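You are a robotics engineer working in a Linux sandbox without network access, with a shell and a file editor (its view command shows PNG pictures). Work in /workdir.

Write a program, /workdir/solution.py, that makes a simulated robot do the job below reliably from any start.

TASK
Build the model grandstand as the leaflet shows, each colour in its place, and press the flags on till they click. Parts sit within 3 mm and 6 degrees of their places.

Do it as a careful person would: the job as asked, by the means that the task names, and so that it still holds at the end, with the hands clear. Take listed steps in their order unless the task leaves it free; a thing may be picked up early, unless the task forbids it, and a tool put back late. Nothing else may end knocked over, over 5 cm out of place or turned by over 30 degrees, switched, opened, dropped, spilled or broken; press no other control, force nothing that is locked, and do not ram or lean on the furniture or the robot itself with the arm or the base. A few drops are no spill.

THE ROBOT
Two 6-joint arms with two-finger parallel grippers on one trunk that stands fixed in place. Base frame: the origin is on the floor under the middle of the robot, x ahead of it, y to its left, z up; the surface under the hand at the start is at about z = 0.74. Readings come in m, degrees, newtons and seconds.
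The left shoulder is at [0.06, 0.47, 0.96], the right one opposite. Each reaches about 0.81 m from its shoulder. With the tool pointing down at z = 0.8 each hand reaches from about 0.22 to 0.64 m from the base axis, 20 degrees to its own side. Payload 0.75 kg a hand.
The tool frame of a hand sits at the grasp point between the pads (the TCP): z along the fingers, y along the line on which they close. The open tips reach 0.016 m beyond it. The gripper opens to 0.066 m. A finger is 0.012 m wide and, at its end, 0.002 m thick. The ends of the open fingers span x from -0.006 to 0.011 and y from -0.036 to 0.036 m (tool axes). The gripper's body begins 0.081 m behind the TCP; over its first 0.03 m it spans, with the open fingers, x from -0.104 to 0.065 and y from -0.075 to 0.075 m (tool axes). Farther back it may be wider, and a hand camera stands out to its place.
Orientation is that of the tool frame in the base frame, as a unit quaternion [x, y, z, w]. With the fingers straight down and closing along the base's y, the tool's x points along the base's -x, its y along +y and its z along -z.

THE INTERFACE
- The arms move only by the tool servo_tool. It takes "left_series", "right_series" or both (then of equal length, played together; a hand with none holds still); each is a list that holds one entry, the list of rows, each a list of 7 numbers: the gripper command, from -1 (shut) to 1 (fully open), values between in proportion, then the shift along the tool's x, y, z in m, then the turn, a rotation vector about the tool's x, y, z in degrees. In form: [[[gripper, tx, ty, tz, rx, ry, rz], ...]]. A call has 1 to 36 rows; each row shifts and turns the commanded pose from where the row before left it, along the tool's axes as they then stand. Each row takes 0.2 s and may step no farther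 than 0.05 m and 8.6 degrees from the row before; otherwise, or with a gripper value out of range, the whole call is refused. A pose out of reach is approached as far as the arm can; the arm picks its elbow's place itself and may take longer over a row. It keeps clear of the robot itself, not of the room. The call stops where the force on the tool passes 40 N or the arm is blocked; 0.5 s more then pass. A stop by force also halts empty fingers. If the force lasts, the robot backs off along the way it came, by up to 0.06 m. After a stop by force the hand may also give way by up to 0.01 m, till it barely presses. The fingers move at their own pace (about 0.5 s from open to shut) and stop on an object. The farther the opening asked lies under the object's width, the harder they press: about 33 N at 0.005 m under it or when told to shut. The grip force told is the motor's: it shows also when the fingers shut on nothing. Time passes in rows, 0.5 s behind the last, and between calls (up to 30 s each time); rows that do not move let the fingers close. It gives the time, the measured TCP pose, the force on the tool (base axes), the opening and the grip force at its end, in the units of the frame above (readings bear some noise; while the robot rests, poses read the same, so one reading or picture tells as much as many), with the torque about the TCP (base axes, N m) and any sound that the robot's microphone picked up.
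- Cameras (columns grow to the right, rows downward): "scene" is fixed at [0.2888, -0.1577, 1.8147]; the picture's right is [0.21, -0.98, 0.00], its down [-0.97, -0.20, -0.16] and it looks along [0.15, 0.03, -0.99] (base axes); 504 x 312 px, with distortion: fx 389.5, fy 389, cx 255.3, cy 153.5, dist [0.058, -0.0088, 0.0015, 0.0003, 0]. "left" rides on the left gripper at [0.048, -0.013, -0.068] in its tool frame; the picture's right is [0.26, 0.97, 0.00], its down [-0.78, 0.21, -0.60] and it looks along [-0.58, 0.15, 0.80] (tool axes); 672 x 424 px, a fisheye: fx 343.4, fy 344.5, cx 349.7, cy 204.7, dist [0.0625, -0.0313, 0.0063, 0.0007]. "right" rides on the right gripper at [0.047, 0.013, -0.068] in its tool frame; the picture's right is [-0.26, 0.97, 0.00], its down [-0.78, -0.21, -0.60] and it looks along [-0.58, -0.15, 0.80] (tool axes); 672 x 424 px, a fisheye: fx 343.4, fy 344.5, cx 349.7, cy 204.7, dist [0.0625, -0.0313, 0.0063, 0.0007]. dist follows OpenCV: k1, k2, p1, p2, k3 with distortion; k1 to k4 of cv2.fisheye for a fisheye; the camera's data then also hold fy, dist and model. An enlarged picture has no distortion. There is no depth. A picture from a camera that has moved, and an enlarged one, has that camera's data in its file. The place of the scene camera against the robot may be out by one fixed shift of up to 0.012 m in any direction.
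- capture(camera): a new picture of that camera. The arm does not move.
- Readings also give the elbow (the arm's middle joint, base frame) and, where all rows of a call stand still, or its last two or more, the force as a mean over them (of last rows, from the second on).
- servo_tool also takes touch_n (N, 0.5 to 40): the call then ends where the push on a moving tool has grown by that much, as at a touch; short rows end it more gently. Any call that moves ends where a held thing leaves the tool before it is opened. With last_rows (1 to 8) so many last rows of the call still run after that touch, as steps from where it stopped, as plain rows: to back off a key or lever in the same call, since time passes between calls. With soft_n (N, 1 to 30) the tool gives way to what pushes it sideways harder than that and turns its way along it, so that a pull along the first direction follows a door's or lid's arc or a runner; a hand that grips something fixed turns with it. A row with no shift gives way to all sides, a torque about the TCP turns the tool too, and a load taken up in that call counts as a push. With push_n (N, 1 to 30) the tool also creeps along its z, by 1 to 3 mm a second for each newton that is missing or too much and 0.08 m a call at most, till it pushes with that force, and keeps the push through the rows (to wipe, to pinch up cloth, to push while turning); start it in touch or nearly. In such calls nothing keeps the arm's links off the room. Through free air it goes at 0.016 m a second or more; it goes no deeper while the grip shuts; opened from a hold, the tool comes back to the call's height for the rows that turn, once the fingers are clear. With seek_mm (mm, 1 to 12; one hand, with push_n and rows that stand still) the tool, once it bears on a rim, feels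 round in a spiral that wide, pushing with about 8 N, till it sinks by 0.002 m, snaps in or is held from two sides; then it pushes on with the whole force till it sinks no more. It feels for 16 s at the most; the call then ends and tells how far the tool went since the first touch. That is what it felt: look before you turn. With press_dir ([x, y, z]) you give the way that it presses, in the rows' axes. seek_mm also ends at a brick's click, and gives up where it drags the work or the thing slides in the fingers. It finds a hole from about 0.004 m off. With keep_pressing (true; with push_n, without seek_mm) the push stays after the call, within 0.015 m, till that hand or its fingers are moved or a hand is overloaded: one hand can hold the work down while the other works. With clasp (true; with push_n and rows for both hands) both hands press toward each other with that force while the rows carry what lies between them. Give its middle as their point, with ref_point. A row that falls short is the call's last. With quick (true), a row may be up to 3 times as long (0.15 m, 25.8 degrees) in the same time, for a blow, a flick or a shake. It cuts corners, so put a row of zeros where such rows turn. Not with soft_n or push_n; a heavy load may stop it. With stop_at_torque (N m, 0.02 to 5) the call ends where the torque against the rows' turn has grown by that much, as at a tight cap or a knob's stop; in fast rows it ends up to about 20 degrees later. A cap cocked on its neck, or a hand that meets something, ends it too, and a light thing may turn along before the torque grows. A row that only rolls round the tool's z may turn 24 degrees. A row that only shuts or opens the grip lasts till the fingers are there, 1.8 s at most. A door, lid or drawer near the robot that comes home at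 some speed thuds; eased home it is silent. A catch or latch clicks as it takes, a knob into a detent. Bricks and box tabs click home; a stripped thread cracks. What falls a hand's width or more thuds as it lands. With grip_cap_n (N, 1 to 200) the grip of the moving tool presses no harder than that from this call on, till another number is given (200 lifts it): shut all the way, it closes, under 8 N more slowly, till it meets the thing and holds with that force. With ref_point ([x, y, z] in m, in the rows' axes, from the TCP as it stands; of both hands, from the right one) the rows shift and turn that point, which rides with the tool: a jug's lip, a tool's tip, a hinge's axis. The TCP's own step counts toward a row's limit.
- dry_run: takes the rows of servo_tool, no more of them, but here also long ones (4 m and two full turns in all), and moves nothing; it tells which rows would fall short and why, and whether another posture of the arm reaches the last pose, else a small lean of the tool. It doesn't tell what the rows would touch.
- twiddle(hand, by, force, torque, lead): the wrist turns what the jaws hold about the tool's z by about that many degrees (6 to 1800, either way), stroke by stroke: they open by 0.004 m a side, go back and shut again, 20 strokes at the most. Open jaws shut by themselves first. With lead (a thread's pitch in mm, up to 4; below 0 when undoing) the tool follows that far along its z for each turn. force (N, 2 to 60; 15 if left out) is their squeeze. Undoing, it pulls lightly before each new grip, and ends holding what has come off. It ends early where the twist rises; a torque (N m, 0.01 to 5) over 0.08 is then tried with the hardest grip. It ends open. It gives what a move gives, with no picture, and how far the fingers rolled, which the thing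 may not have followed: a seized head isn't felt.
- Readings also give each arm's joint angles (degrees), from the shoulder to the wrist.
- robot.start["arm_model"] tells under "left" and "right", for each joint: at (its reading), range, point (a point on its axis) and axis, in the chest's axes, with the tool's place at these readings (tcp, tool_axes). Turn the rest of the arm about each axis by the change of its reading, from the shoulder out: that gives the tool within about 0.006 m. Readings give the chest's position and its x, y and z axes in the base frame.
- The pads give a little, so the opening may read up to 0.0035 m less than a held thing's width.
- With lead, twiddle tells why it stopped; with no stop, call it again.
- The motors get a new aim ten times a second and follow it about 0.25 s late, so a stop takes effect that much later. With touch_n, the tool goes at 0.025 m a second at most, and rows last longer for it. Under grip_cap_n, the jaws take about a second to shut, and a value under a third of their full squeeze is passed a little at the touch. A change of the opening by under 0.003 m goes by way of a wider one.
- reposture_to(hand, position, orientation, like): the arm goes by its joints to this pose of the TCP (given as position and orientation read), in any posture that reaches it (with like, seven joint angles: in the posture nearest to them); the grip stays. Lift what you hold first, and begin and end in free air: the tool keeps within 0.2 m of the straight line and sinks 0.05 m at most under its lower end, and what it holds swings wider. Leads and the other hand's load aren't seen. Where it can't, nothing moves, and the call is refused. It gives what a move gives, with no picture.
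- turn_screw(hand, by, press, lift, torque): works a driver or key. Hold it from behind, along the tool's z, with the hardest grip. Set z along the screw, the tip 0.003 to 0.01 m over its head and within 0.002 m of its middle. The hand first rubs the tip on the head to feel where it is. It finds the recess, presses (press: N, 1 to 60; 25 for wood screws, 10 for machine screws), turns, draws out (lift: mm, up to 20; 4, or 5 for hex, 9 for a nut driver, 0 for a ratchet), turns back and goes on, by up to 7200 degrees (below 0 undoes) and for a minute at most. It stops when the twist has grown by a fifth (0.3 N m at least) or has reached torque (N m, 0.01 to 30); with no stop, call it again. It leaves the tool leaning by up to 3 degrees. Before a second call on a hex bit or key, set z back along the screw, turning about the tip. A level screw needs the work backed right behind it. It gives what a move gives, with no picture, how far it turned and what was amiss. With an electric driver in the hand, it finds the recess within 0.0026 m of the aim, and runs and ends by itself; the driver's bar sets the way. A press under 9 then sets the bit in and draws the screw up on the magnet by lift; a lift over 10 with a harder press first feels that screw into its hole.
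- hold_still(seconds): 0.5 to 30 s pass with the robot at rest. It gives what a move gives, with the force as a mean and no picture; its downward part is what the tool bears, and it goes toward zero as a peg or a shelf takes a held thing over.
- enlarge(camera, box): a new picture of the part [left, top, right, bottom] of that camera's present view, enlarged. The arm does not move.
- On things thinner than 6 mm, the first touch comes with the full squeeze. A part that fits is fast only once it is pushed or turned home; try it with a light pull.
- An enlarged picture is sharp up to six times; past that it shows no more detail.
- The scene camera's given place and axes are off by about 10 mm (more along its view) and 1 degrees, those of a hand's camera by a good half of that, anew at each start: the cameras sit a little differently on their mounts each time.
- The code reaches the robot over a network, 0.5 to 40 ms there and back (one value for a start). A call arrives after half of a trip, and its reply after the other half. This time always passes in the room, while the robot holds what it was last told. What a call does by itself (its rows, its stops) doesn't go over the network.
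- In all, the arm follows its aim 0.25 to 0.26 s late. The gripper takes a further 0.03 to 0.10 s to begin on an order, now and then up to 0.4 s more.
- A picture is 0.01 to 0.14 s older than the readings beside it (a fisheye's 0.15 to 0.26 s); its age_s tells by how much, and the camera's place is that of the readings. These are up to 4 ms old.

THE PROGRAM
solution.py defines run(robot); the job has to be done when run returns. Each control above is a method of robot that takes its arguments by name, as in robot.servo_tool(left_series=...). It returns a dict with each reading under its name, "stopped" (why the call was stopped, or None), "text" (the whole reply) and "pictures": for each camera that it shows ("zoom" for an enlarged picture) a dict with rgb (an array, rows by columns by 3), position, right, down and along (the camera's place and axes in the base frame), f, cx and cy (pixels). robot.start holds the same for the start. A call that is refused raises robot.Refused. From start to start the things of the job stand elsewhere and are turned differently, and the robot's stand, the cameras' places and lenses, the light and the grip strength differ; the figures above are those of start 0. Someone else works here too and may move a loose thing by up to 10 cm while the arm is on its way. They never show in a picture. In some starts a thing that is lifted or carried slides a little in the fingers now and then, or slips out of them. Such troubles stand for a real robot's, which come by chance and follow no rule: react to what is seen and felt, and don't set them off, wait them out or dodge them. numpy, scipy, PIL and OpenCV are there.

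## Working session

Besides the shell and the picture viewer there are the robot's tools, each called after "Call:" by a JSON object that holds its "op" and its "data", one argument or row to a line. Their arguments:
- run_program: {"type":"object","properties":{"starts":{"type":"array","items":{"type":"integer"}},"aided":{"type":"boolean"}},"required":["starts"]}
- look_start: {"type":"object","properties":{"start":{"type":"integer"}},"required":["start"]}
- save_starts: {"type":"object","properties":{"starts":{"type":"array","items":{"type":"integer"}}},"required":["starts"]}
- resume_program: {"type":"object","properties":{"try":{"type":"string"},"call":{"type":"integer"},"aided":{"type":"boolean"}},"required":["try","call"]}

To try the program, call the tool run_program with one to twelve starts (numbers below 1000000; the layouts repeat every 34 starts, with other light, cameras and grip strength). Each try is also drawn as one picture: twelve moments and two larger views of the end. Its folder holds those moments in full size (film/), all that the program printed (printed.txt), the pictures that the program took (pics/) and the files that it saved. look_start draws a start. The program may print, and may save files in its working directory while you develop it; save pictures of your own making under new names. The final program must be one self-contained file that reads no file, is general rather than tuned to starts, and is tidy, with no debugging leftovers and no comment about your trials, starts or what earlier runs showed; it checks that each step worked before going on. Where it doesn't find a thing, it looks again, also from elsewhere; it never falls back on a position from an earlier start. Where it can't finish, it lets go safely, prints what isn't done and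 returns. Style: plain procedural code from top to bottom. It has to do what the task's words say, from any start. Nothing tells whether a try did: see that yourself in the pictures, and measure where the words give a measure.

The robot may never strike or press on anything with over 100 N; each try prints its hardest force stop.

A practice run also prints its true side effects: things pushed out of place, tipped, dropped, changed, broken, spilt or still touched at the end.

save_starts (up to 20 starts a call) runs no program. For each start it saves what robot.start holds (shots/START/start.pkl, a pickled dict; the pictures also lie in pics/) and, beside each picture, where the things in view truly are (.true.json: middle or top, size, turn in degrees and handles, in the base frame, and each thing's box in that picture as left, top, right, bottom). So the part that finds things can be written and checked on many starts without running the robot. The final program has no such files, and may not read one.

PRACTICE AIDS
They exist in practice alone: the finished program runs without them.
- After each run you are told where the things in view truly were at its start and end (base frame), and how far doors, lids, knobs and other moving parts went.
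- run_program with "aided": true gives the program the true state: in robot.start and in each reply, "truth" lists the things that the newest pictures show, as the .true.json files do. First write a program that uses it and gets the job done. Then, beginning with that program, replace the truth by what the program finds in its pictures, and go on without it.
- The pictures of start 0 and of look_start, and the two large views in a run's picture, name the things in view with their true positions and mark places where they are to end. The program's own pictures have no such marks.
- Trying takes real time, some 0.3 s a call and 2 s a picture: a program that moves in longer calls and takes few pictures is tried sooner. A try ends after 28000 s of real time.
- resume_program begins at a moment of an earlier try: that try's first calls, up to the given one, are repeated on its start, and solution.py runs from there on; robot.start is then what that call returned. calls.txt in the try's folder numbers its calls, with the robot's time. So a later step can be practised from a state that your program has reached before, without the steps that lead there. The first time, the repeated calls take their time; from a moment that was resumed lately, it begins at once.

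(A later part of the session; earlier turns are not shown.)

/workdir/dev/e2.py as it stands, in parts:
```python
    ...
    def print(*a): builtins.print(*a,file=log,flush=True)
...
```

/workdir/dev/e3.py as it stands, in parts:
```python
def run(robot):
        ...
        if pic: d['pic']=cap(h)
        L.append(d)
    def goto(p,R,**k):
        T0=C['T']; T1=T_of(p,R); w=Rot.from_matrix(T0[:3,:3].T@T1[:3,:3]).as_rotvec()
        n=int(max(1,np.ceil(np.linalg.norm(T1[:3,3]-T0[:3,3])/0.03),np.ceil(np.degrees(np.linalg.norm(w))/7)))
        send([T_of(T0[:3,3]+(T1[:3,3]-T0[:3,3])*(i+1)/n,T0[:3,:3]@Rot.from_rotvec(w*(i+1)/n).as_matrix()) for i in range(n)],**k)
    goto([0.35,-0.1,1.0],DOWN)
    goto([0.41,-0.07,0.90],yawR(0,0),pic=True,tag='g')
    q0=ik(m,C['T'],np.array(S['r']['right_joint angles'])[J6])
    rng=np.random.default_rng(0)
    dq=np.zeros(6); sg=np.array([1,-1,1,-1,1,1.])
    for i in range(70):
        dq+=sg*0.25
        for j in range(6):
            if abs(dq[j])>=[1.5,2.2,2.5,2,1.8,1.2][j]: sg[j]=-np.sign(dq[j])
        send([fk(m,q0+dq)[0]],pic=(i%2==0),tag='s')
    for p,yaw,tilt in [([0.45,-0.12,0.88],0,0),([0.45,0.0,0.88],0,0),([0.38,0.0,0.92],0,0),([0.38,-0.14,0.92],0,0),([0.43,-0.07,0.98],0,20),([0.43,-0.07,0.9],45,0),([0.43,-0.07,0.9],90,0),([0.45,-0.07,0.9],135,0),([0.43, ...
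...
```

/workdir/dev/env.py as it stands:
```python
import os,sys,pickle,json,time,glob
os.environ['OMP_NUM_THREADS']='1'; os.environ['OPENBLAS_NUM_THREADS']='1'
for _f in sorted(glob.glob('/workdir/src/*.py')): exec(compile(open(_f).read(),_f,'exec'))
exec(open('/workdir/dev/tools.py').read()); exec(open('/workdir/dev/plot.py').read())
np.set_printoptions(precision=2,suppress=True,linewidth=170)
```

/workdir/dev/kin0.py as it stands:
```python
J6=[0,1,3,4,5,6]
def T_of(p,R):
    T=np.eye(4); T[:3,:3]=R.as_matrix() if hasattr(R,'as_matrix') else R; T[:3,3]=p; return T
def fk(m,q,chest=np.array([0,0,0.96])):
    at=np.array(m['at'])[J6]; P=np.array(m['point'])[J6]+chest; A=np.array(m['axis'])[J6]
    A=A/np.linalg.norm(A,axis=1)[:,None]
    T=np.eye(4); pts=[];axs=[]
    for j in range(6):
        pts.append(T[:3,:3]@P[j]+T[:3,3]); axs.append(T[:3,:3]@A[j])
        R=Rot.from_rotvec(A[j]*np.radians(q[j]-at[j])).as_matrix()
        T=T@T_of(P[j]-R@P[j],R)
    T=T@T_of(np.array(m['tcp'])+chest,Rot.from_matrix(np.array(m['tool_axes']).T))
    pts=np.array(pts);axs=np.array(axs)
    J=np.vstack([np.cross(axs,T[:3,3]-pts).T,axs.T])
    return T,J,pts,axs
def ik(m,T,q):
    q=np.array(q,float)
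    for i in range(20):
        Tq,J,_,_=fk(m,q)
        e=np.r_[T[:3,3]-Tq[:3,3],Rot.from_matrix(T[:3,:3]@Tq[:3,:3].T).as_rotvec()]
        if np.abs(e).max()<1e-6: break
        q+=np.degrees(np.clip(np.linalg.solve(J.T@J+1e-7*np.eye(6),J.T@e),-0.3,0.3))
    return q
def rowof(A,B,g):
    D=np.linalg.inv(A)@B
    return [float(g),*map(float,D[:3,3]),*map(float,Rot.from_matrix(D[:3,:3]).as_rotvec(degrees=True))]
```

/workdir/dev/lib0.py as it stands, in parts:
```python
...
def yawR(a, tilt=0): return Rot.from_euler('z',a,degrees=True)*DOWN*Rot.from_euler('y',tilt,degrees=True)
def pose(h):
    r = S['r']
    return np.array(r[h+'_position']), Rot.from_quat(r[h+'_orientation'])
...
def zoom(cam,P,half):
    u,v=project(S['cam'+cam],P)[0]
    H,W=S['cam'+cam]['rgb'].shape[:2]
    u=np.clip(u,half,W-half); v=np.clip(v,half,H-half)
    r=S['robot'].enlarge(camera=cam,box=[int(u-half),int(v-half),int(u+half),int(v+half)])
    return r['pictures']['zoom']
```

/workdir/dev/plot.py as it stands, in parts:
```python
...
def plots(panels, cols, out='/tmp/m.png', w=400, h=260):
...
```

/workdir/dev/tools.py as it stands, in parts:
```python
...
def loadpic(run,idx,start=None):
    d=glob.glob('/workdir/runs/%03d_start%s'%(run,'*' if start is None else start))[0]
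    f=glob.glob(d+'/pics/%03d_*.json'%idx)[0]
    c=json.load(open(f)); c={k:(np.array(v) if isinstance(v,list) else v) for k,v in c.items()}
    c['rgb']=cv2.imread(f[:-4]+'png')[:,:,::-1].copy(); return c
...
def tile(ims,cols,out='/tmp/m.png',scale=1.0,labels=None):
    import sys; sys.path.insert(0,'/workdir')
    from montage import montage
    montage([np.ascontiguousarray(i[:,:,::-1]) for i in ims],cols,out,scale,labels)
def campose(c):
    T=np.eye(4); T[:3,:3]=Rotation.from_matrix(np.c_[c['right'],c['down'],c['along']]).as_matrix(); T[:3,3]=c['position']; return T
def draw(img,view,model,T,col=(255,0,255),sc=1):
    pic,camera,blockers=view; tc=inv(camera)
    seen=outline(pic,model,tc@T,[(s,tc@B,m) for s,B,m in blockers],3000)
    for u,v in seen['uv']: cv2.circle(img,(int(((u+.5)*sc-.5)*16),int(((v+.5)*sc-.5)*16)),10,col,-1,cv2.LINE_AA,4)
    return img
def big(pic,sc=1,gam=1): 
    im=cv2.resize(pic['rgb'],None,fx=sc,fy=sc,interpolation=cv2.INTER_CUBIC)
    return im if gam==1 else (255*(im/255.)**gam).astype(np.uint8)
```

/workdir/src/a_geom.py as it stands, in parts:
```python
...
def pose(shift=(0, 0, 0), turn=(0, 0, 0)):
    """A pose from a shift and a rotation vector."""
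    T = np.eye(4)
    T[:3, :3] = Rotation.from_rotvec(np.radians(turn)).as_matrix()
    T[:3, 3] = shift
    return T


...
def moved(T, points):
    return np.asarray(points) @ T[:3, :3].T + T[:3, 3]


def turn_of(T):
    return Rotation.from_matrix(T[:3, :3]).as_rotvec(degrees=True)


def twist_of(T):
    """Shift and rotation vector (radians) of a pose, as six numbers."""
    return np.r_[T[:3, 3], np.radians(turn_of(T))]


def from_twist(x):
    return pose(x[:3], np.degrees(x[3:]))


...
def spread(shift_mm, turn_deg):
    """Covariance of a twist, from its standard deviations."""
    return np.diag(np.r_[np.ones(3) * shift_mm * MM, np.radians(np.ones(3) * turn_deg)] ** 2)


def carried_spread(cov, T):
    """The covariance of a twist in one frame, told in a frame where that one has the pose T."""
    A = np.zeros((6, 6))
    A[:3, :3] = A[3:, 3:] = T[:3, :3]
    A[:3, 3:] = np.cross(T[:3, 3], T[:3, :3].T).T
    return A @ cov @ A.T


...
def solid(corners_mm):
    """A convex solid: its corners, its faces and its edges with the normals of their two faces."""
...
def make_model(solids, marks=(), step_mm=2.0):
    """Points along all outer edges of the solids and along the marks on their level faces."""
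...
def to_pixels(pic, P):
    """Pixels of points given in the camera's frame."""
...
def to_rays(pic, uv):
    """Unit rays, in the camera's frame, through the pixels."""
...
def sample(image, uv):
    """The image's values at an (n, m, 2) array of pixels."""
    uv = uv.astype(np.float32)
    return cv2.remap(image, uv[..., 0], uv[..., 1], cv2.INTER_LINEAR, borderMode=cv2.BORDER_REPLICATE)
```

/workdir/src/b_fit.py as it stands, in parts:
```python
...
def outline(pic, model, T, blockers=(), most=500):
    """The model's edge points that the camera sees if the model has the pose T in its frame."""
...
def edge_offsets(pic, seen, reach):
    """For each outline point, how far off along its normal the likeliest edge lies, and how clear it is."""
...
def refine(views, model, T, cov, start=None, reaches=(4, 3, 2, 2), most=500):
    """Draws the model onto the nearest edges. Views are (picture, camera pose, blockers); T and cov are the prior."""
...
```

View /tmp/m.png

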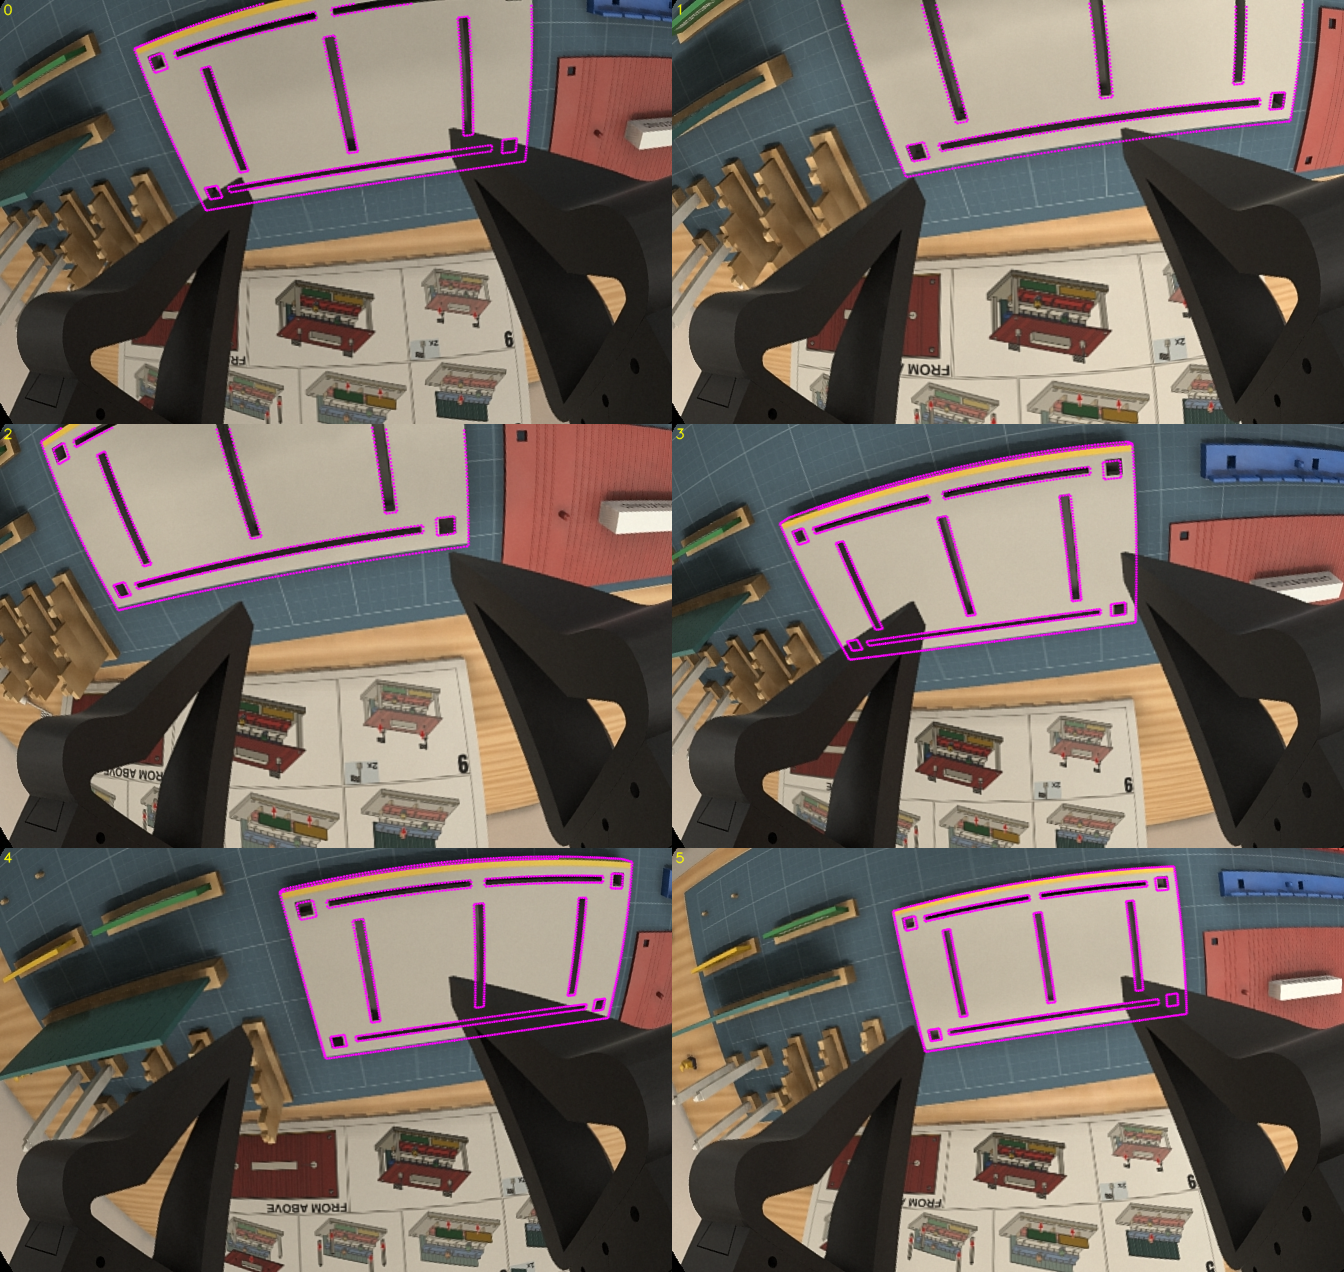

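```bash
cd /workdir; cat >> dev/tools.py <<'E'
from scipy.spatial import cKDTree
def fitdims(build,p,free,items,iters=6,reach=3,verbose=True,psig=2.0):
    """items: list of dict(views,pose,cov,[prior]); fits the params and each item's pose."""
    p=dict(p); p0=dict(p)
    for it in items: it.setdefault('prior',it['pose'].copy())
    for k in range(iters):
        M=build(p); key=lambda m:np.c_[m['at']*1000,np.abs(m['way'])*2,(m['n1']+m['n2'])*2]
        dP=[]
        for f in free:
            q=dict(p); q[f]+=0.01; M2=build(q); d,i=cKDTree(key(M2)).query(key(M))
            dP.append(np.where((d<0.1)[:,None],(M2['at'][i]-M['at'])/0.01,0))
        dP=np.array(dP); n=len(free); N=n+6*len(items)
        rows=[];offs=[];cl=[]
        for a,it in enumerate(items):
            for pic,camera,bl in it['views']:
                tc=inv(camera); seen=outline(pic,M,tc@it['pose'],[(s,tc@B,m) for s,B,m in bl],1500)
                if len(seen['ids'])==0: continue
                o,c=edge_offsets(pic,seen,reach*(2 if k<2 else 1)*(1 if pic.get('model') else 1.7)); Jn=np.einsum('ni,nij->nj',seen['normal'],seen['J'])
                R=np.zeros((len(o),N)); R[:,:n]=np.einsum('nj,fnj->nf',Jn[:,:3],dP[:,seen['ids']]); R[:,n+6*a:n+6*a+6]=Jn
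                rows.append(R);offs.append(o);cl.append(c)
        J=np.concatenate(rows);o=np.concatenate(offs);c=np.concatenate(cl)
        Pr=np.zeros((N,N)); g=np.zeros(N); Pr[:n,:n]=np.eye(n)/psig**2; g[:n]=[p0[f]-p[f] for f in free]
        for a,it in enumerate(items):
            s=slice(n+6*a,n+6*a+6); Pr[s,s]=np.linalg.inv(it['cov']); g[s]=twist_of(inv(it['pose'])@it['prior'])
        x=np.zeros(N)
        for wd in (4,3,2,1.5,1,1):
            w=c/(1+((o-J@x)/wd)**2)**2; H=J.T@(J*w[:,None])+Pr; x=np.linalg.solve(H,J.T@(w*o)+Pr@g)
        for i,f in enumerate(free): p[f]+=x[i]
        for a,it in enumerate(items): it['pose']=it['pose']@from_twist(x[n+6*a:n+6*a+6])
    sd=np.sqrt(np.diag(np.linalg.inv(H)))
    if verbose: print(' '.join('%s=%.2f(%.2f)'%(f,p[f],sd[i]) for i,f in enumerate(free)),'| med resid %.2f px'%np.median(np.abs(o-J@x)))
    return p
E
cat > /tmp/a.py <<'E'
exec(open('dev/env.py').read())
def base(p):
    marks=[]
    for y in (-p['fy'],0,p['fy']): marks+=rim(p['fx'],y,0,p['fl'],p['fw'])
    for y in (-1,1):
        marks+=rim(p['bx'],y*p['by'],0,p['bw'],p['bl'])
        for x in (p['px0'],p['px1']): marks+=rim(x,y*p['py'],0,p['pw'],p['pw'])
    marks+=rim(p['wx'],0,0,p['ww'],p['wl'])
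    x=np.array([p['ye'],0,0])*MM
    marks.append((x+(0,-0.12,0),x+(0,0.12,0),np.zeros(3)))
    return make_model([box((p['X0'],p['X']),(-p['Y'],p['Y']),(-p['H'],0))],marks)
p=dict(X0=-67,X=65,Y=124,H=14,fx=0,fy=80,fl=39.5,fw=3.5,bx=-53,by=51,bw=2.5,bl=46.5,px0=-52,px1=52,py=111,pw=5.5,wx=52,ww=2.5,wl=97.5,ye=-62)
M=base(p)
for s,c0 in ((1,(0.425,-0.085)),(5,(0.475,-0.085)),(12,(0.475,-0.085))):
    am,L=pickle.load(open(f'runs/009_start{s}/data.pkl','rb'))
    G=[d for d in L if d['tag']=='g']; items=[]
    for d in G:
        c=d['pic']; view=(c,campose(c),[])
        r=fit([view],M,pose((*c0,0.758),(0,0,-2 if s==1 else 0)),spread(12,3))
        if r['score']>0.4: items.append(dict(views=[view],pose=r['pose'],cov=spread(20,5)))
    print(len(items),len(G),items[0]['pose'][:3,3],turn_of(items[0]['pose']))
    q=fitdims(base,p,[k for k in p if k not in('fy','fx')],items)
    if s==1:
        vs=[(c,campose(c),[]) for c in [loadpic(6,i) for i in (22,23,24,21)]]
        r=fit(vs[-1:],base(q),items[0]['pose'],spread(8,2))
        r2=fit(vs[:3],base(q),r['pose'],spread(1,1))
        print(r['score'],r2['score'],twist_of(inv(vs[0][1])@r2['pose']@inv(inv(vs[0][1])@r['pose']))*1000)
        fitdims(base,q,['fw','bw','bl','by','pw','py','bx','px0','Y'],[dict(views=vs[:3],pose=r2['pose'],cov=spread(20,5))])
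E
python3 /tmp/a.py
```

```text
15 15 [ 0.43 -0.08  0.76] [-0.7   0.99 -4.29]
X0=-66.07(0.06) X=65.86(0.06) Y=125.86(0.04) H=15.59(0.08) fl=39.08(0.05) fw=3.17(0.01) bx=-52.91(0.06) by=50.97(0.08) bw=2.14(0.02) bl=46.13(0.08) px0=-52.91(0.08) px1=52.94(0.08) py=112.97(0.05) pw=5.12(0.03) wx=52.94(0.06) ww=2.13(0.02) wl=97.08(0.14) ye=-61.88(0.06) | med resid 0.10 px
0.7908965810868253 0.24886214780143867 [ 4.32 -2.06 -1.57 -6.7  -4.5  -8.09]
fw=3.23(0.01) bw=1.94(0.09) bl=45.87(0.10) by=51.24(0.10) pw=5.22(0.04) py=112.67(0.05) bx=-52.67(0.10) px0=-52.80(0.29) Y=125.35(0.03) | med resid 0.72 px
15 15 [ 0.47 -0.07  0.77] [-0.02 -3.06 -1.46]
X0=-66.02(0.06) X=65.81(0.07) Y=125.85(0.04) H=15.54(0.07) fl=39.08(0.06) fw=3.18(0.01) bx=-52.89(0.06) by=51.00(0.07) bw=2.15(0.01) bl=46.14(0.07) px0=-52.90(0.07) px1=52.97(0.10) py=112.99(0.05) pw=5.13(0.03) wx=52.94(0.06) ww=2.13(0.02) wl=97.06(0.15) ye=-61.83(0.06) | med resid 0.10 px
15 15 [ 0.47 -0.07  0.77] [-0.88 -2.76 -1.29]
X0=-66.06(0.06) X=65.82(0.07) Y=125.90(0.04) H=15.54(0.07) fl=39.03(0.05) fw=3.13(0.01) bx=-52.88(0.06) by=51.00(0.07) bw=2.10(0.01) bl=46.11(0.07) px0=-52.88(0.07) px1=53.00(0.10) py=112.99(0.05) pw=5.08(0.03) wx=52.92(0.06) ww=2.08(0.02) wl=97.00(0.14) ye=-61.86(0.06) | med resid 0.10 px
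```

```bash
cd /workdir; cat > dev/basem.py <<'E'
def base(p):
    marks=[]
    for y in (-p['fy'],0,p['fy']): marks+=rim(p['fx'],y,0,p['fl'],p['fw'])
    for y in (-1,1):
        marks+=rim(p['bx'],y*p['by'],0,p['bw'],p['bl'])
        for x in (p['px0'],p['px1']): marks+=rim(x,y*p['py'],0,p['pw'],p['pw'])
    marks+=rim(p['wx'],0,0,p['ww'],p['wl'])
    x=np.array([p['ye'],0,0])*MM
    marks.append((x+(0,-0.12,0),x+(0,0.12,0),np.zeros(3)))
    return make_model([box((p['X0'],p['X']),(-p['Y'],p['Y']),(-p['H'],0))],marks)
pb=dict(X0=-66,X=66,Y=126,H=16,fx=0,fy=80,fl=39.15,fw=3.2,bx=-53,by=51,bw=2.2,bl=46.2,px0=-53,px1=53,py=113,pw=5.2,wx=53,ww=2.2,wl=97.2,ye=-62)
MB=base(pb)
E
cat > /tmp/a.py <<'E'
exec(open('dev/env.py').read()); exec(open('dev/basem.py').read())
vs=[(c,campose(c),[]) for c in [loadpic(6,i) for i in (22,23,24,21)]]
for v in vs: print(v[0]['position'],v[0]['along']*100,v[0]['f'],v[0]['cx'],v[0]['cy'],v[0]['age_s'])
r=fit(vs[-1:],MB,pose((0.425,-0.085,0.762),(0,0,-3)),spread(8,2)); print(r['score'])
tile([draw(big(v[0]),v,MB,r['pose']) for v in vs[:3]],3,scale=0.75)
for v in vs[:3]:
    r2=fit([v],MB,r['pose'],carried_spread(spread(0.3,0.3),inv(r['pose'])@v[1]))
    print(r2['score'],twist_of(inv(v[1])@r2['pose']@inv(inv(v[1])@r['pose']))*1000)
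E
python3 /tmp/a.py
```

```text
[ 0.39 -0.06  0.95] [ 42.74 -16.52 -88.88] 1217.9 941.2 779.9 0.191
[ 0.39 -0.06  0.95] [ 42.73 -16.5  -88.89] 1399.2 334.6 936.9 0.211
[ 0.39 -0.06  0.95] [ 42.72 -16.5  -88.89] 1104.3 -292.3 873.2 0.187
[ 0.39 -0.06  0.95] [ 42.77 -16.53 -88.87] 343.4 349.7 204.7 0.204
0.7832670986283947
0.6629561333549057 [ 0.22 -0.22 -0.24 12.62  5.36  2.83]
0.7003525788346789 [ 0.14 -0.19 -0.21 13.96  8.37  0.48]
0.33837137448408583 [ 0.16 -0.06 -0.2   5.02 15.47 -0.75]
```

View /tmp/m.png

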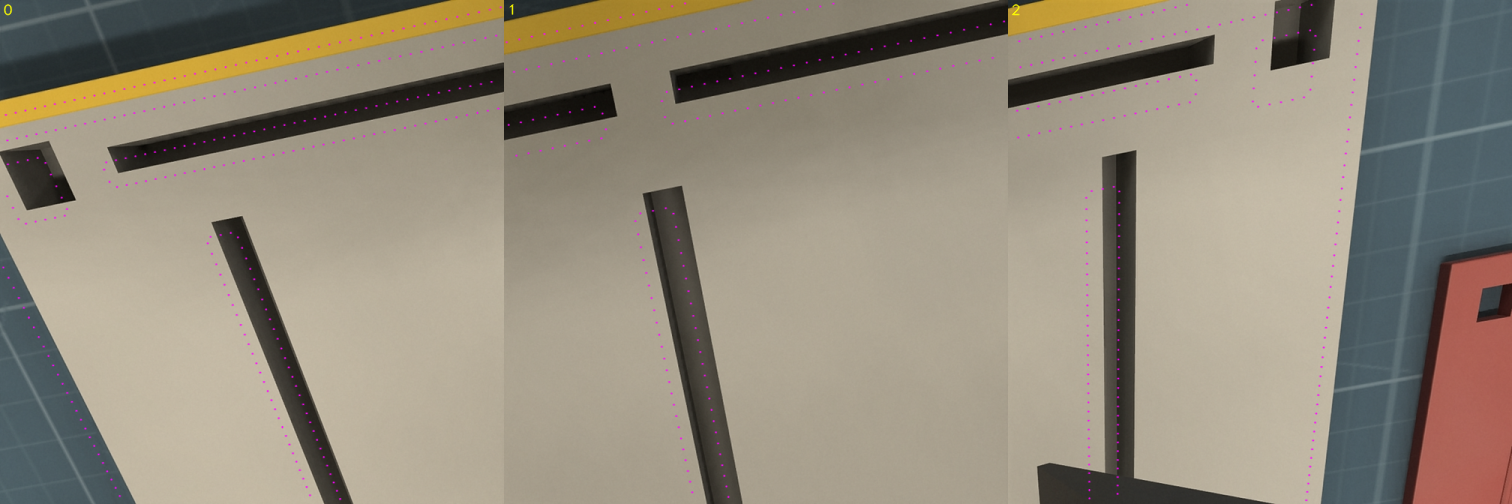

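```bash
cd /workdir; cat > /tmp/a.py <<'E'
exec(open('dev/env.py').read()); exec(open('dev/basem.py').read())
ims=[]
for run,a,b in ((6,21,24),(6,2,5),(7,4,5)):
    A,B=loadpic(run,a,1 if run==6 else 0),loadpic(run,b,1 if run==6 else 0)
    uv=np.stack(np.meshgrid(np.arange(672),np.arange(672)),-1).astype(float)
    W=sample(A['rgb'],to_pixels(A,to_rays(B,uv)))
    g=lambda i:cv2.cvtColor(i,cv2.COLOR_RGB2GRAY)
    ims.append(np.dstack([g(W),g(B['rgb']),g(B['rgb'])]))
tile(ims,3,scale=0.75)
E
python3 /tmp/a.py
```

```text
(no output)
```

View /tmp/m.png

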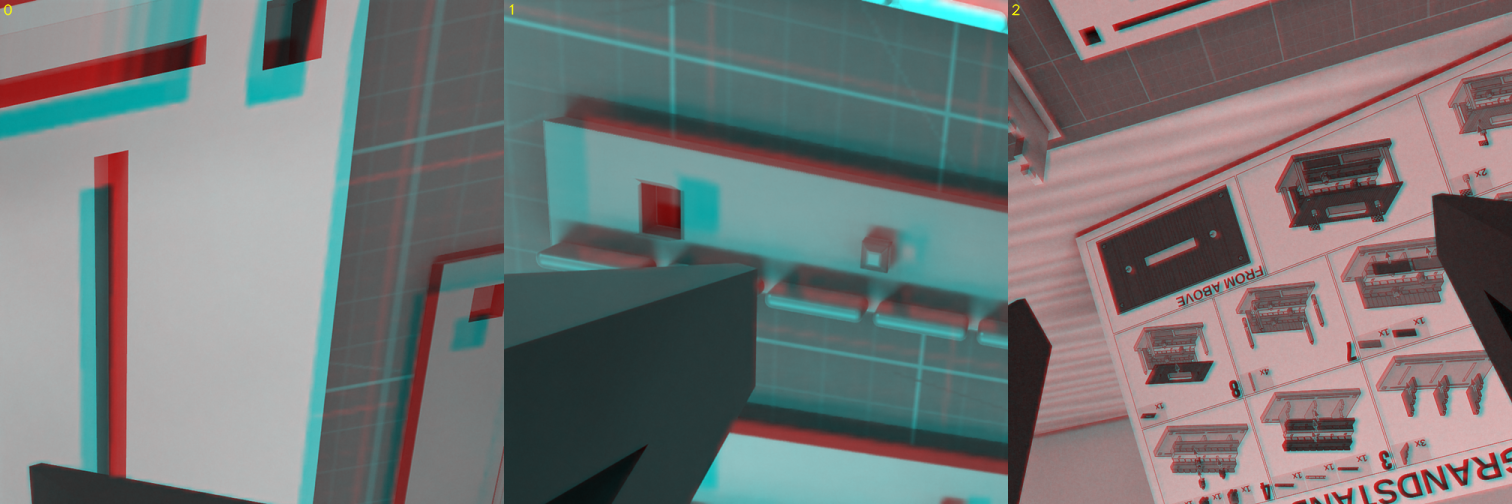

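```bash
cd /workdir; cat > /tmp/a.py <<'E'
exec(open('dev/lib0.py').read().replace('def pose(','def pose0(')); exec(open('dev/kin0.py').read())
exec(open('dev/env.py').read()); exec(open('dev/basem.py').read())
out={}
for s,c0 in ((1,(0.425,-0.085)),(5,(0.475,-0.085)),(12,(0.475,-0.085))):
    am,L=pickle.load(open(f'runs/009_start{s}/data.pkl','rb')); m=am['right']
    D=[]
    for d in L:
        if 'pic' not in d: continue
        c=d['pic']; view=(c,campose(c),[])
        r=fit([view],MB,pose((*c0,0.762),(0,0,-2)),spread(12,3))
        r=refine([view],MB,r['pose'],spread(20,5),most=1200)
        Tt=T_of(d['right_position'],Rot.from_quat(d['right_orientation']))
        D.append(dict(tag=d['tag'],cam=view[1],camb=inv(r['pose'])@view[1],score=r['score'],q=np.array(d['right_joint angles'])[J6],tool=Tt,cmd=d['cmd'],cov=r['cov']))
    out[s]=(m,D)
pickle.dump(out,open('/tmp/cal.pkl','wb'))
E
python3 /tmp/a.py; cat > /tmp/b.py <<'E'
exec(open('dev/lib0.py').read().replace('def pose(','def pose0(')); exec(open('dev/kin0.py').read())
exec(open('dev/env.py').read())
from scipy.optimize import least_squares
out=pickle.load(open('/tmp/cal.pkl','rb'))
PP=[[] for j in range(6)]; P2=[[] for j in range(6)]
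for s,(m,D) in out.items():
    ms=np.array([twist_of(inv(d['tool'])@d['cam']) for d in D]); mount=from_twist(ms.mean(0))
    for d in D: d['qq']=ik(m,d['cam']@inv(mount),d['q'])
    G=[d for d in D if d['tag']=='g']
    def pred(x,d):
        T,J,pts,axs=fk(m,d['qq'])
        g=np.array([np.cross(T[:3,3]-pts[j],(0,0,-1))@axs[j] for j in range(6)])
        return fk(m,d['qq']+x[:6]+x[15:21]*g)[0]@mount@pose(x[6:9]*MM,x[9:12])
    def res(x,G=G,sg=3):
        B=pose((0.45+x[12]*MM,-0.08+x[13]*MM,0.762),(0,0,x[14]))
        r=[]
        for d in G:
            e=twist_of(inv(pred(x,d))@B@d['camb']); r+=list(e[:3]*1000)+list(np.degrees(e[3:])*3)
        return np.r_[r,x[:6]/3,x[6:9]/5,x[9:12]/0.7,x[14]/1.,x[15:21]/sg]
    for sg in (0.001,5):
        x=least_squares(lambda x:res(x,G,sg),np.zeros(21)).x
        r=res(x)[:6*len(G)].reshape(-1,6)/[1,1,1,3,3,3]
        print(s,'dq',x[:6],'mount',x[6:12],'base',x[12:15],'sag',x[15:21],'\n   rms',np.sqrt((r**2).mean(0)))
    B=pose((0.45+x[12]*MM,-0.08+x[13]*MM,0.762),(0,0,x[14])); mt=mount@pose(x[6:9]*MM,x[9:12])
    Sw=[d for d in D if d['tag']=='s']
    qt=np.array([ik(m,B@d['camb']@inv(mt),d['qq']) for d in Sw]); qr=np.array([d['qq'] for d in Sw])
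    qg=np.array([ik(m,B@d['camb']@inv(mt),d['qq'])-d['qq'] for d in G])
    for j in range(6): PP[j].append((qr[:,j]-qr[:,j].mean(),(qt-qr)[:,j]-(qt-qr)[:,j].mean())); P2[j].append((np.arange(len(G)),qg[:,j]))
plots([('true-read q%d sweep'%j,PP[j]) for j in range(6)]+[('true-read q%d poses'%j,P2[j]) for j in range(6)],3,h=220)
E
python3 /tmp/b.py
```

```text
1 dq [-0.42 -0.69  1.02  0.46 -1.73 -4.79] mount [ 1.25 -3.47 -7.89 -0.12 -0.06 -0.39] base [-25.24   2.65   0.05] sag [-0. -0.  0.  0.  0. -0.] 
   rms [0.35 0.73 0.69 0.32 0.21 0.06]
1 dq [-0.24  0.47 -1.82  0.43 -1.76 -4.6 ] mount [ 1.15 -3.14 -8.29 -0.08 -0.09 -0.4 ] base [-26.16   3.92   0.03] sag [ 0.   -2.02  9.74  2.65  3.44 -0.  ] 
   rms [0.32 0.51 0.35 0.21 0.14 0.08]
5 dq [-0.26  0.26 -0.    1.28  0.33 -1.84] mount [ 0.45  3.15  6.4   0.64 -0.45 -0.46] base [16.6   7.15  0.03] sag [-0. -0. -0.  0.  0. -0.] 
   rms [0.33 0.64 1.07 0.09 0.16 0.07]
5 dq [-0.36  0.16  2.24  1.27  0.46 -1.96] mount [ 0.56  2.96  6.62  0.62 -0.4  -0.44] base [17.36  6.67  0.04] sag [ 0.    0.24 -8.3   2.43  2.19  0.  ] 
   rms [0.42 0.51 0.64 0.08 0.1  0.08]
12 dq [-0.46  0.8  -0.98  1.79  1.1  -1.94] mount [-0.64  4.55 12.64 -0.12  0.3   0.1 ] base [20.17  7.91  0.05] sag [ 0. -0. -0.  0. -0. -0.] 
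   rms [0.36 0.32 0.44 0.08 0.1  0.07]
12 dq [-0.47  1.03 -0.61  1.78  1.14 -1.96] mount [-0.61  4.59 12.61 -0.13  0.31  0.11] base [20.35  7.93  0.05] sag [-0.   -0.36 -1.51  1.47  0.26 -0.  ] 
   rms [0.37 0.33 0.33 0.08 0.09 0.07]
```

View /tmp/m.png

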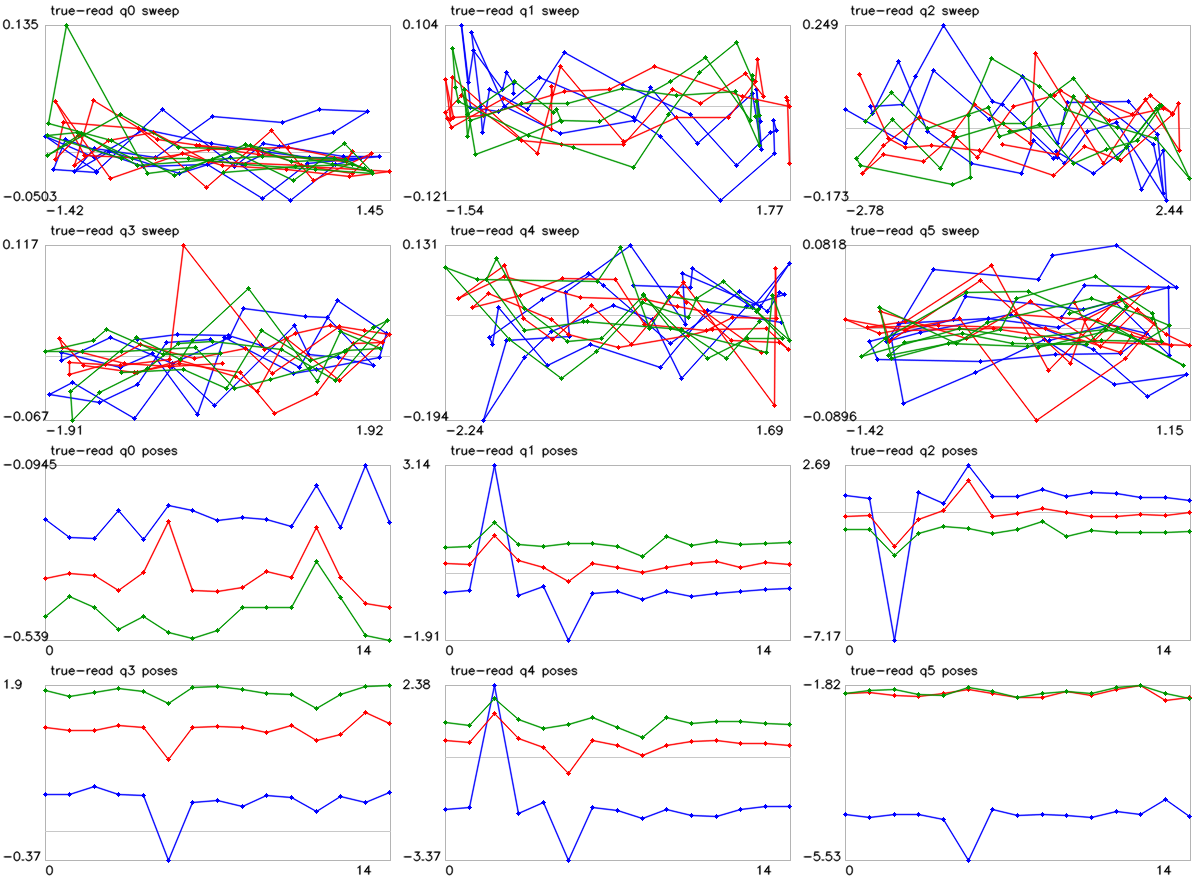

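```bash
cd /workdir; cat > /tmp/a.py <<'E'
exec(open('dev/env.py').read()); exec(open('dev/basem.py').read())
am,L=pickle.load(open('runs/010_start1/data.pkl','rb'))
fs=sorted(glob.glob('runs/010_start1/pics/*zoom.png')); ids=[int(f.split('/')[-1][:3]) for f in fs]
ims=[]
for k in (0,5):
    d=L[k]; z=loadpic(10,ids[k])
    # true poses from the base plate
    cl=campose(z); r=fit([(z,cl,[])],MB,pose((0.42,-0.075,0.762)),spread(12,3))
    cr=campose(d['right']); r2=fit([(d['right'],cr,[])],MB,pose((0.42,-0.075,0.762)),spread(12,3))
    r1=fit([(d['left'],campose(d['left']),[])],MB,pose((0.42,-0.075,0.762)),spread(12,3))
    print(r['score'],r1['score'],r2['score'])
    Tt=np.eye(4); Tt[:3,:3]=Rotation.from_quat(d['r']['right_orientation']).as_matrix(); Tt[:3,3]=d['r']['right_position']
    mount=inv(Tt)@cr@pose(np.array([1.25,-3.47,-7.89])*MM,(-.12,-.06,-.39))
    tool=inv(r2['pose'])@cr@inv(mount); cam=inv(r1['pose'])@campose(d['left'])
    T=inv(cam)@tool
    A,Z=np.meshgrid(np.arange(-0.11,0.09,0.00025),np.arange(-0.14,0.03,0.00025))
    P=np.stack([A,A*0+0.035,Z],-1) if k==0 else np.stack([A*0+0.003,A,Z],-1)
    im=sample(big(z,1,0.6),to_pixels(z,moved(T,P)))
    for a in range(-110,90,10): cv2.line(im,(int((a+110)*4),0),(int((a+110)*4),700),(255,0,0) if a==0 else (0,200,255) if a%50==0 else (90,140,160),1)
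    for a in range(-140,30,10): cv2.line(im,(0,int((a+140)*4)),(800,int((a+140)*4)),(255,0,0) if a==0 else (0,200,255) if a%50==0 else (90,140,160),1)
    print('eye in tool',inv(T)[:3,3]*1000)
    ims.append(im)
tile(ims,2)
E
python3 /tmp/a.py
```

```text
0.0 0.9576041576124928 0.8762135189629499
eye in tool [ -22.06  312.34 -103.67]
0.0 0.9453559279214971 0.8868913209984132
eye in tool [ 312.     22.88 -103.58]
```

View /tmp/m.png

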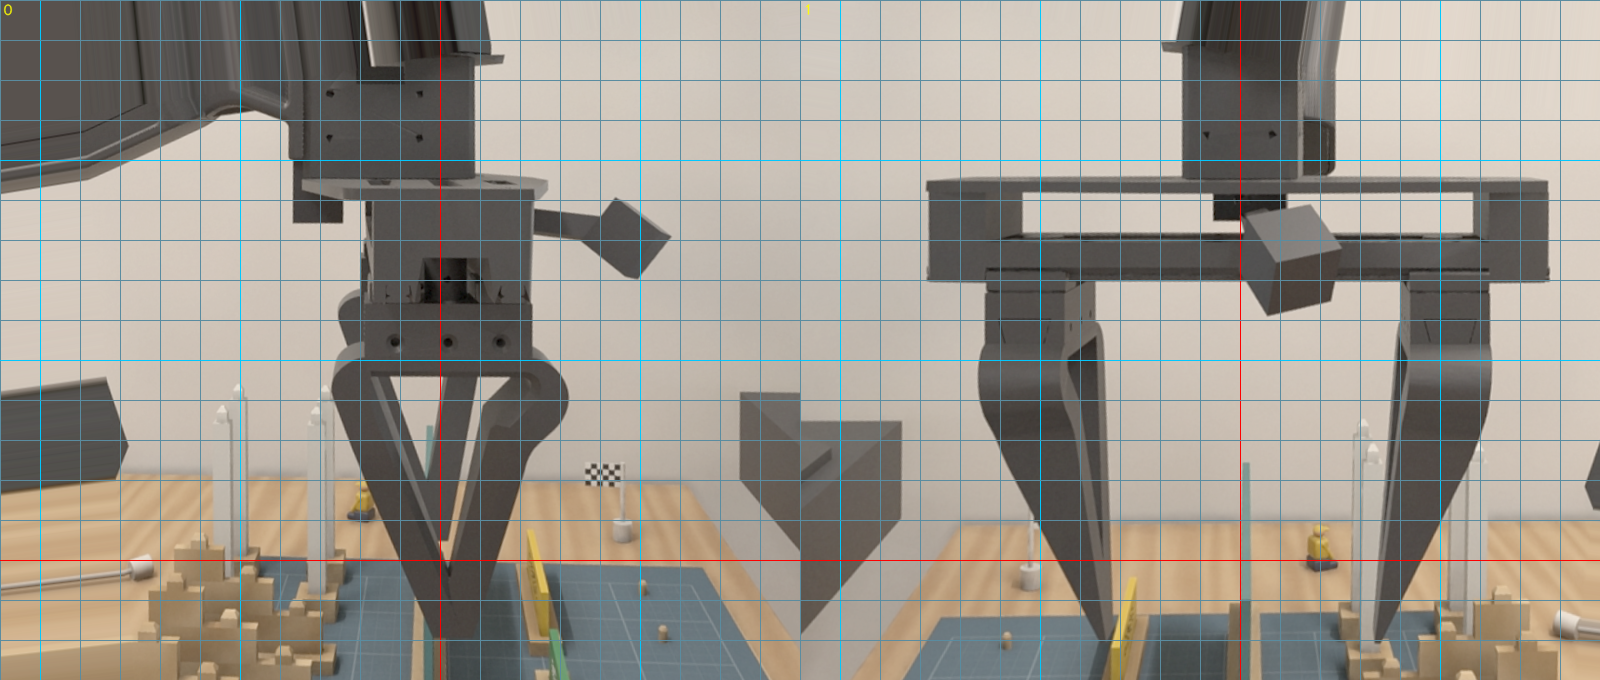

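```bash
cd /workdir; python3 - <<'E'
s=open('dev/tools.py').read()
s=s.replace('''        M=build(p); key=lambda m:np.c_[m['at']*1000,np.abs(m['way'])*2,(m['n1']+m['n2'])*2]
        dP=[]
        for f in free:
            q=dict(p); q[f]+=0.01; M2=build(q); d,i=cKDTree(key(M2)).query(key(M))
            dP.append(np.where((d<0.1)[:,None],(M2['at'][i]-M['at'])/0.01,0))
        dP=np.array(dP); n=len(free); N=n+6*len(items)
''','''        cache={}
        def get(arg):
            if arg not in cache:
                M=build(p,*arg); key=lambda m:np.c_[m['at']*1000,np.abs(m['way'])*2,(m['n1']+m['n2'])*2]
                dP=[]
                for f in free:
                    q=dict(p); q[f]+=0.01; M2=build(q,*arg); d,i=cKDTree(key(M2)).query(key(M))
                    dP.append(np.where((d<0.1)[:,None],(M2['at'][i]-M['at'])/0.01,0))
                cache[arg]=M,np.array(dP)
            return cache[arg]
        n=len(free); N=n+6*len(items)
''').replace('''            for pic,camera,bl in it['views']:
''','''            for pic,camera,bl,*arg in it['views']:
                M,dP=get(tuple(arg))
''')
open('dev/tools.py','w').write(s)
E
cat > dev/fingm.py <<'E'
def readtool(r,h):
    T=np.eye(4); T[:3,:3]=Rotation.from_quat(r[h+'_orientation']).as_matrix(); T[:3,3]=r[h+'_position']; return T
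def fingers(p,w):
    sol=[]
    for s in (-1,1):
        pts=[]
        for z,k in ((p['zt'],'0'),(-20,'1')):
            pts+=[(p['a'+k],s*(w/2+p['i'+k]),z),(p['b'+k],s*(w/2+p['i'+k]),z),(p['b'+k],s*(w/2+p['o'+k]),z),(p['a'+k],s*(w/2+p['o'+k]),z)]
        sol.append(solid(pts))
    m=make_model(sol,step_mm=1.0)
    keep=m['at'][:,2]>-0.016
    m={k:(v if k=='solids' else v[keep]) for k,v in m.items()}; m['crease'][:]=False
    return m
pf=dict(zt=16,a0=-3.3,b0=8.5,i0=0,o0=2,a1=-18,b1=20,i1=1,o1=20)
E
cat > /tmp/a.py <<'E'
exec(open('dev/env.py').read()); exec(open('dev/fingm.py').read())
items=[]
M=fingers(pf,66)
for s in range(20):
    d=pickle.load(open(f'shots/{s}/start.pkl','rb'))
    for h in ('left','right'):
        c=d['pictures'][h]; mount=inv(readtool(d,h))@campose(c)
        if s<3: print(h,mount[:3,3]*1000,turn_of(mount))
        v=(c,mount,[])
        r=fit([v],M,np.eye(4),carried_spread(spread(5,0.6),mount))
        it=dict(views=[v+(66,)],pose=r['pose'],prior=np.eye(4),cov=carried_spread(spread(5,0.6),mount),s=s,h=h,score=r['score'])
        if h=='right' and s in (1,5,12):
            am,L=pickle.load(open(f'runs/009_start{s}/data.pkl','rb'))
            it['views']+=[(e['pic'],mount,[],round(e['right_width']*1000,1)) for e in L[-5:-1]]
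        items.append(it)
print(np.array([i['score'] for i in items]))
p=fitdims(fingers,pf,['a0','b0','i0','o0','a1','b1','i1','o1'],items,iters=8,psig=3)
X=np.array([twist_of(inv(i['views'][0][1])@inv(i['pose'])@i['views'][0][1]) for i in items]); X[:,:3]*=1000; X[:,3:]=np.degrees(X[:,3:])
print('mean',X.mean(0),'sd',X.std(0)); print(X[[3,11,25]])
print([round(refine([i['views'][0][:3]],fingers(p,66),i['pose'],i['cov'])['score'],2) for i in items])
ims=[]
for it in (items[3],items[4],items[30]):
    for v in it['views'][::3][:2] if it['s']==1 else it['views'][:1]: ims.append(draw(big(v[0],2,0.6),v[:3],fingers(p,v[3]),it['pose'],sc=2)[150:650,200:1100])
tile(ims,2,scale=0.8)
E
python3 /tmp/a.py
```

```text
left [ 47.38 -12.63 -67.71] [-31.17 -24.01  72.29]
right [ 46.47  13.14 -68.05] [-25.65 -33.48 100.81]
left [ 47.3  -12.8  -67.54] [-31.24 -24.    72.35]
right [ 47.74  13.4  -67.91] [-25.74 -33.29 100.76]
left [ 47.43 -12.44 -67.81] [-31.18 -24.02  72.39]
right [ 46.96  13.01 -68.07] [-25.78 -33.32 100.79]
[0.28 0.44 0.18 0.21 0.43 0.43 0.56 0.39 0.51 0.33 0.36 0.35 0.29 0.25 0.37 0.27 0.39 0.25 0.45 0.29 0.44 0.18 0.32 0.29 0.36 0.22 0.41 0.27 0.39 0.23 0.4  0.2  0.37
 0.19 0.36 0.28 0.43 0.24 0.39 0.26]
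a0=-4.81(0.72) b0=8.93(0.71) i0=0.76(0.06) o0=5.56(0.14) a1=-15.76(0.72) b1=21.75(0.70) i1=3.26(0.09) o1=7.35(0.22) | med resid 0.51 px
mean [-0.65  2.94 -4.04 -0.01 -0.02  0.31] sd [4.96 4.6  6.61 1.02 0.78 0.84]
[[ 0.11 -4.4  -3.95  0.47  0.06  0.48]
 [-2.53 -0.84  3.31 -1.84  1.36  0.51]
 [ 6.71  3.01 -9.62 -0.5   1.09  0.12]]
[np.float64(0.59), np.float64(0.61), np.float64(0.32), np.float64(0.6), np.float64(0.54), np.float64(0.59), np.float64(0.72), np.float64(0.67), np.float64(0.76), np.float64(0.57), np.float64(0.38), np.float64(0.55), np.float64(0.6), np.float64(0.6), np.float64(0.53), np.float64(0.49), np.float64(0.5), np.float64(0.45), np.float64(0.58), np.float64(0.51), np.float64(0.78), np.float64(0.33), np.float64(0.56), np.float64(0.59), np.float64(0.6), np.float64(0.46), np.float64(0.68), np.float64(0.44), np.float64(0.59), np.float64(0.43), np.float64(0.64), np.float64(0.45), np.float64(0.75), np.float64(0.49), np.float64(0.48), np.float64(0.58), np.float64(0.57), np.float64(0.51), np.float64(0.69), np.float64(0.54)]
```

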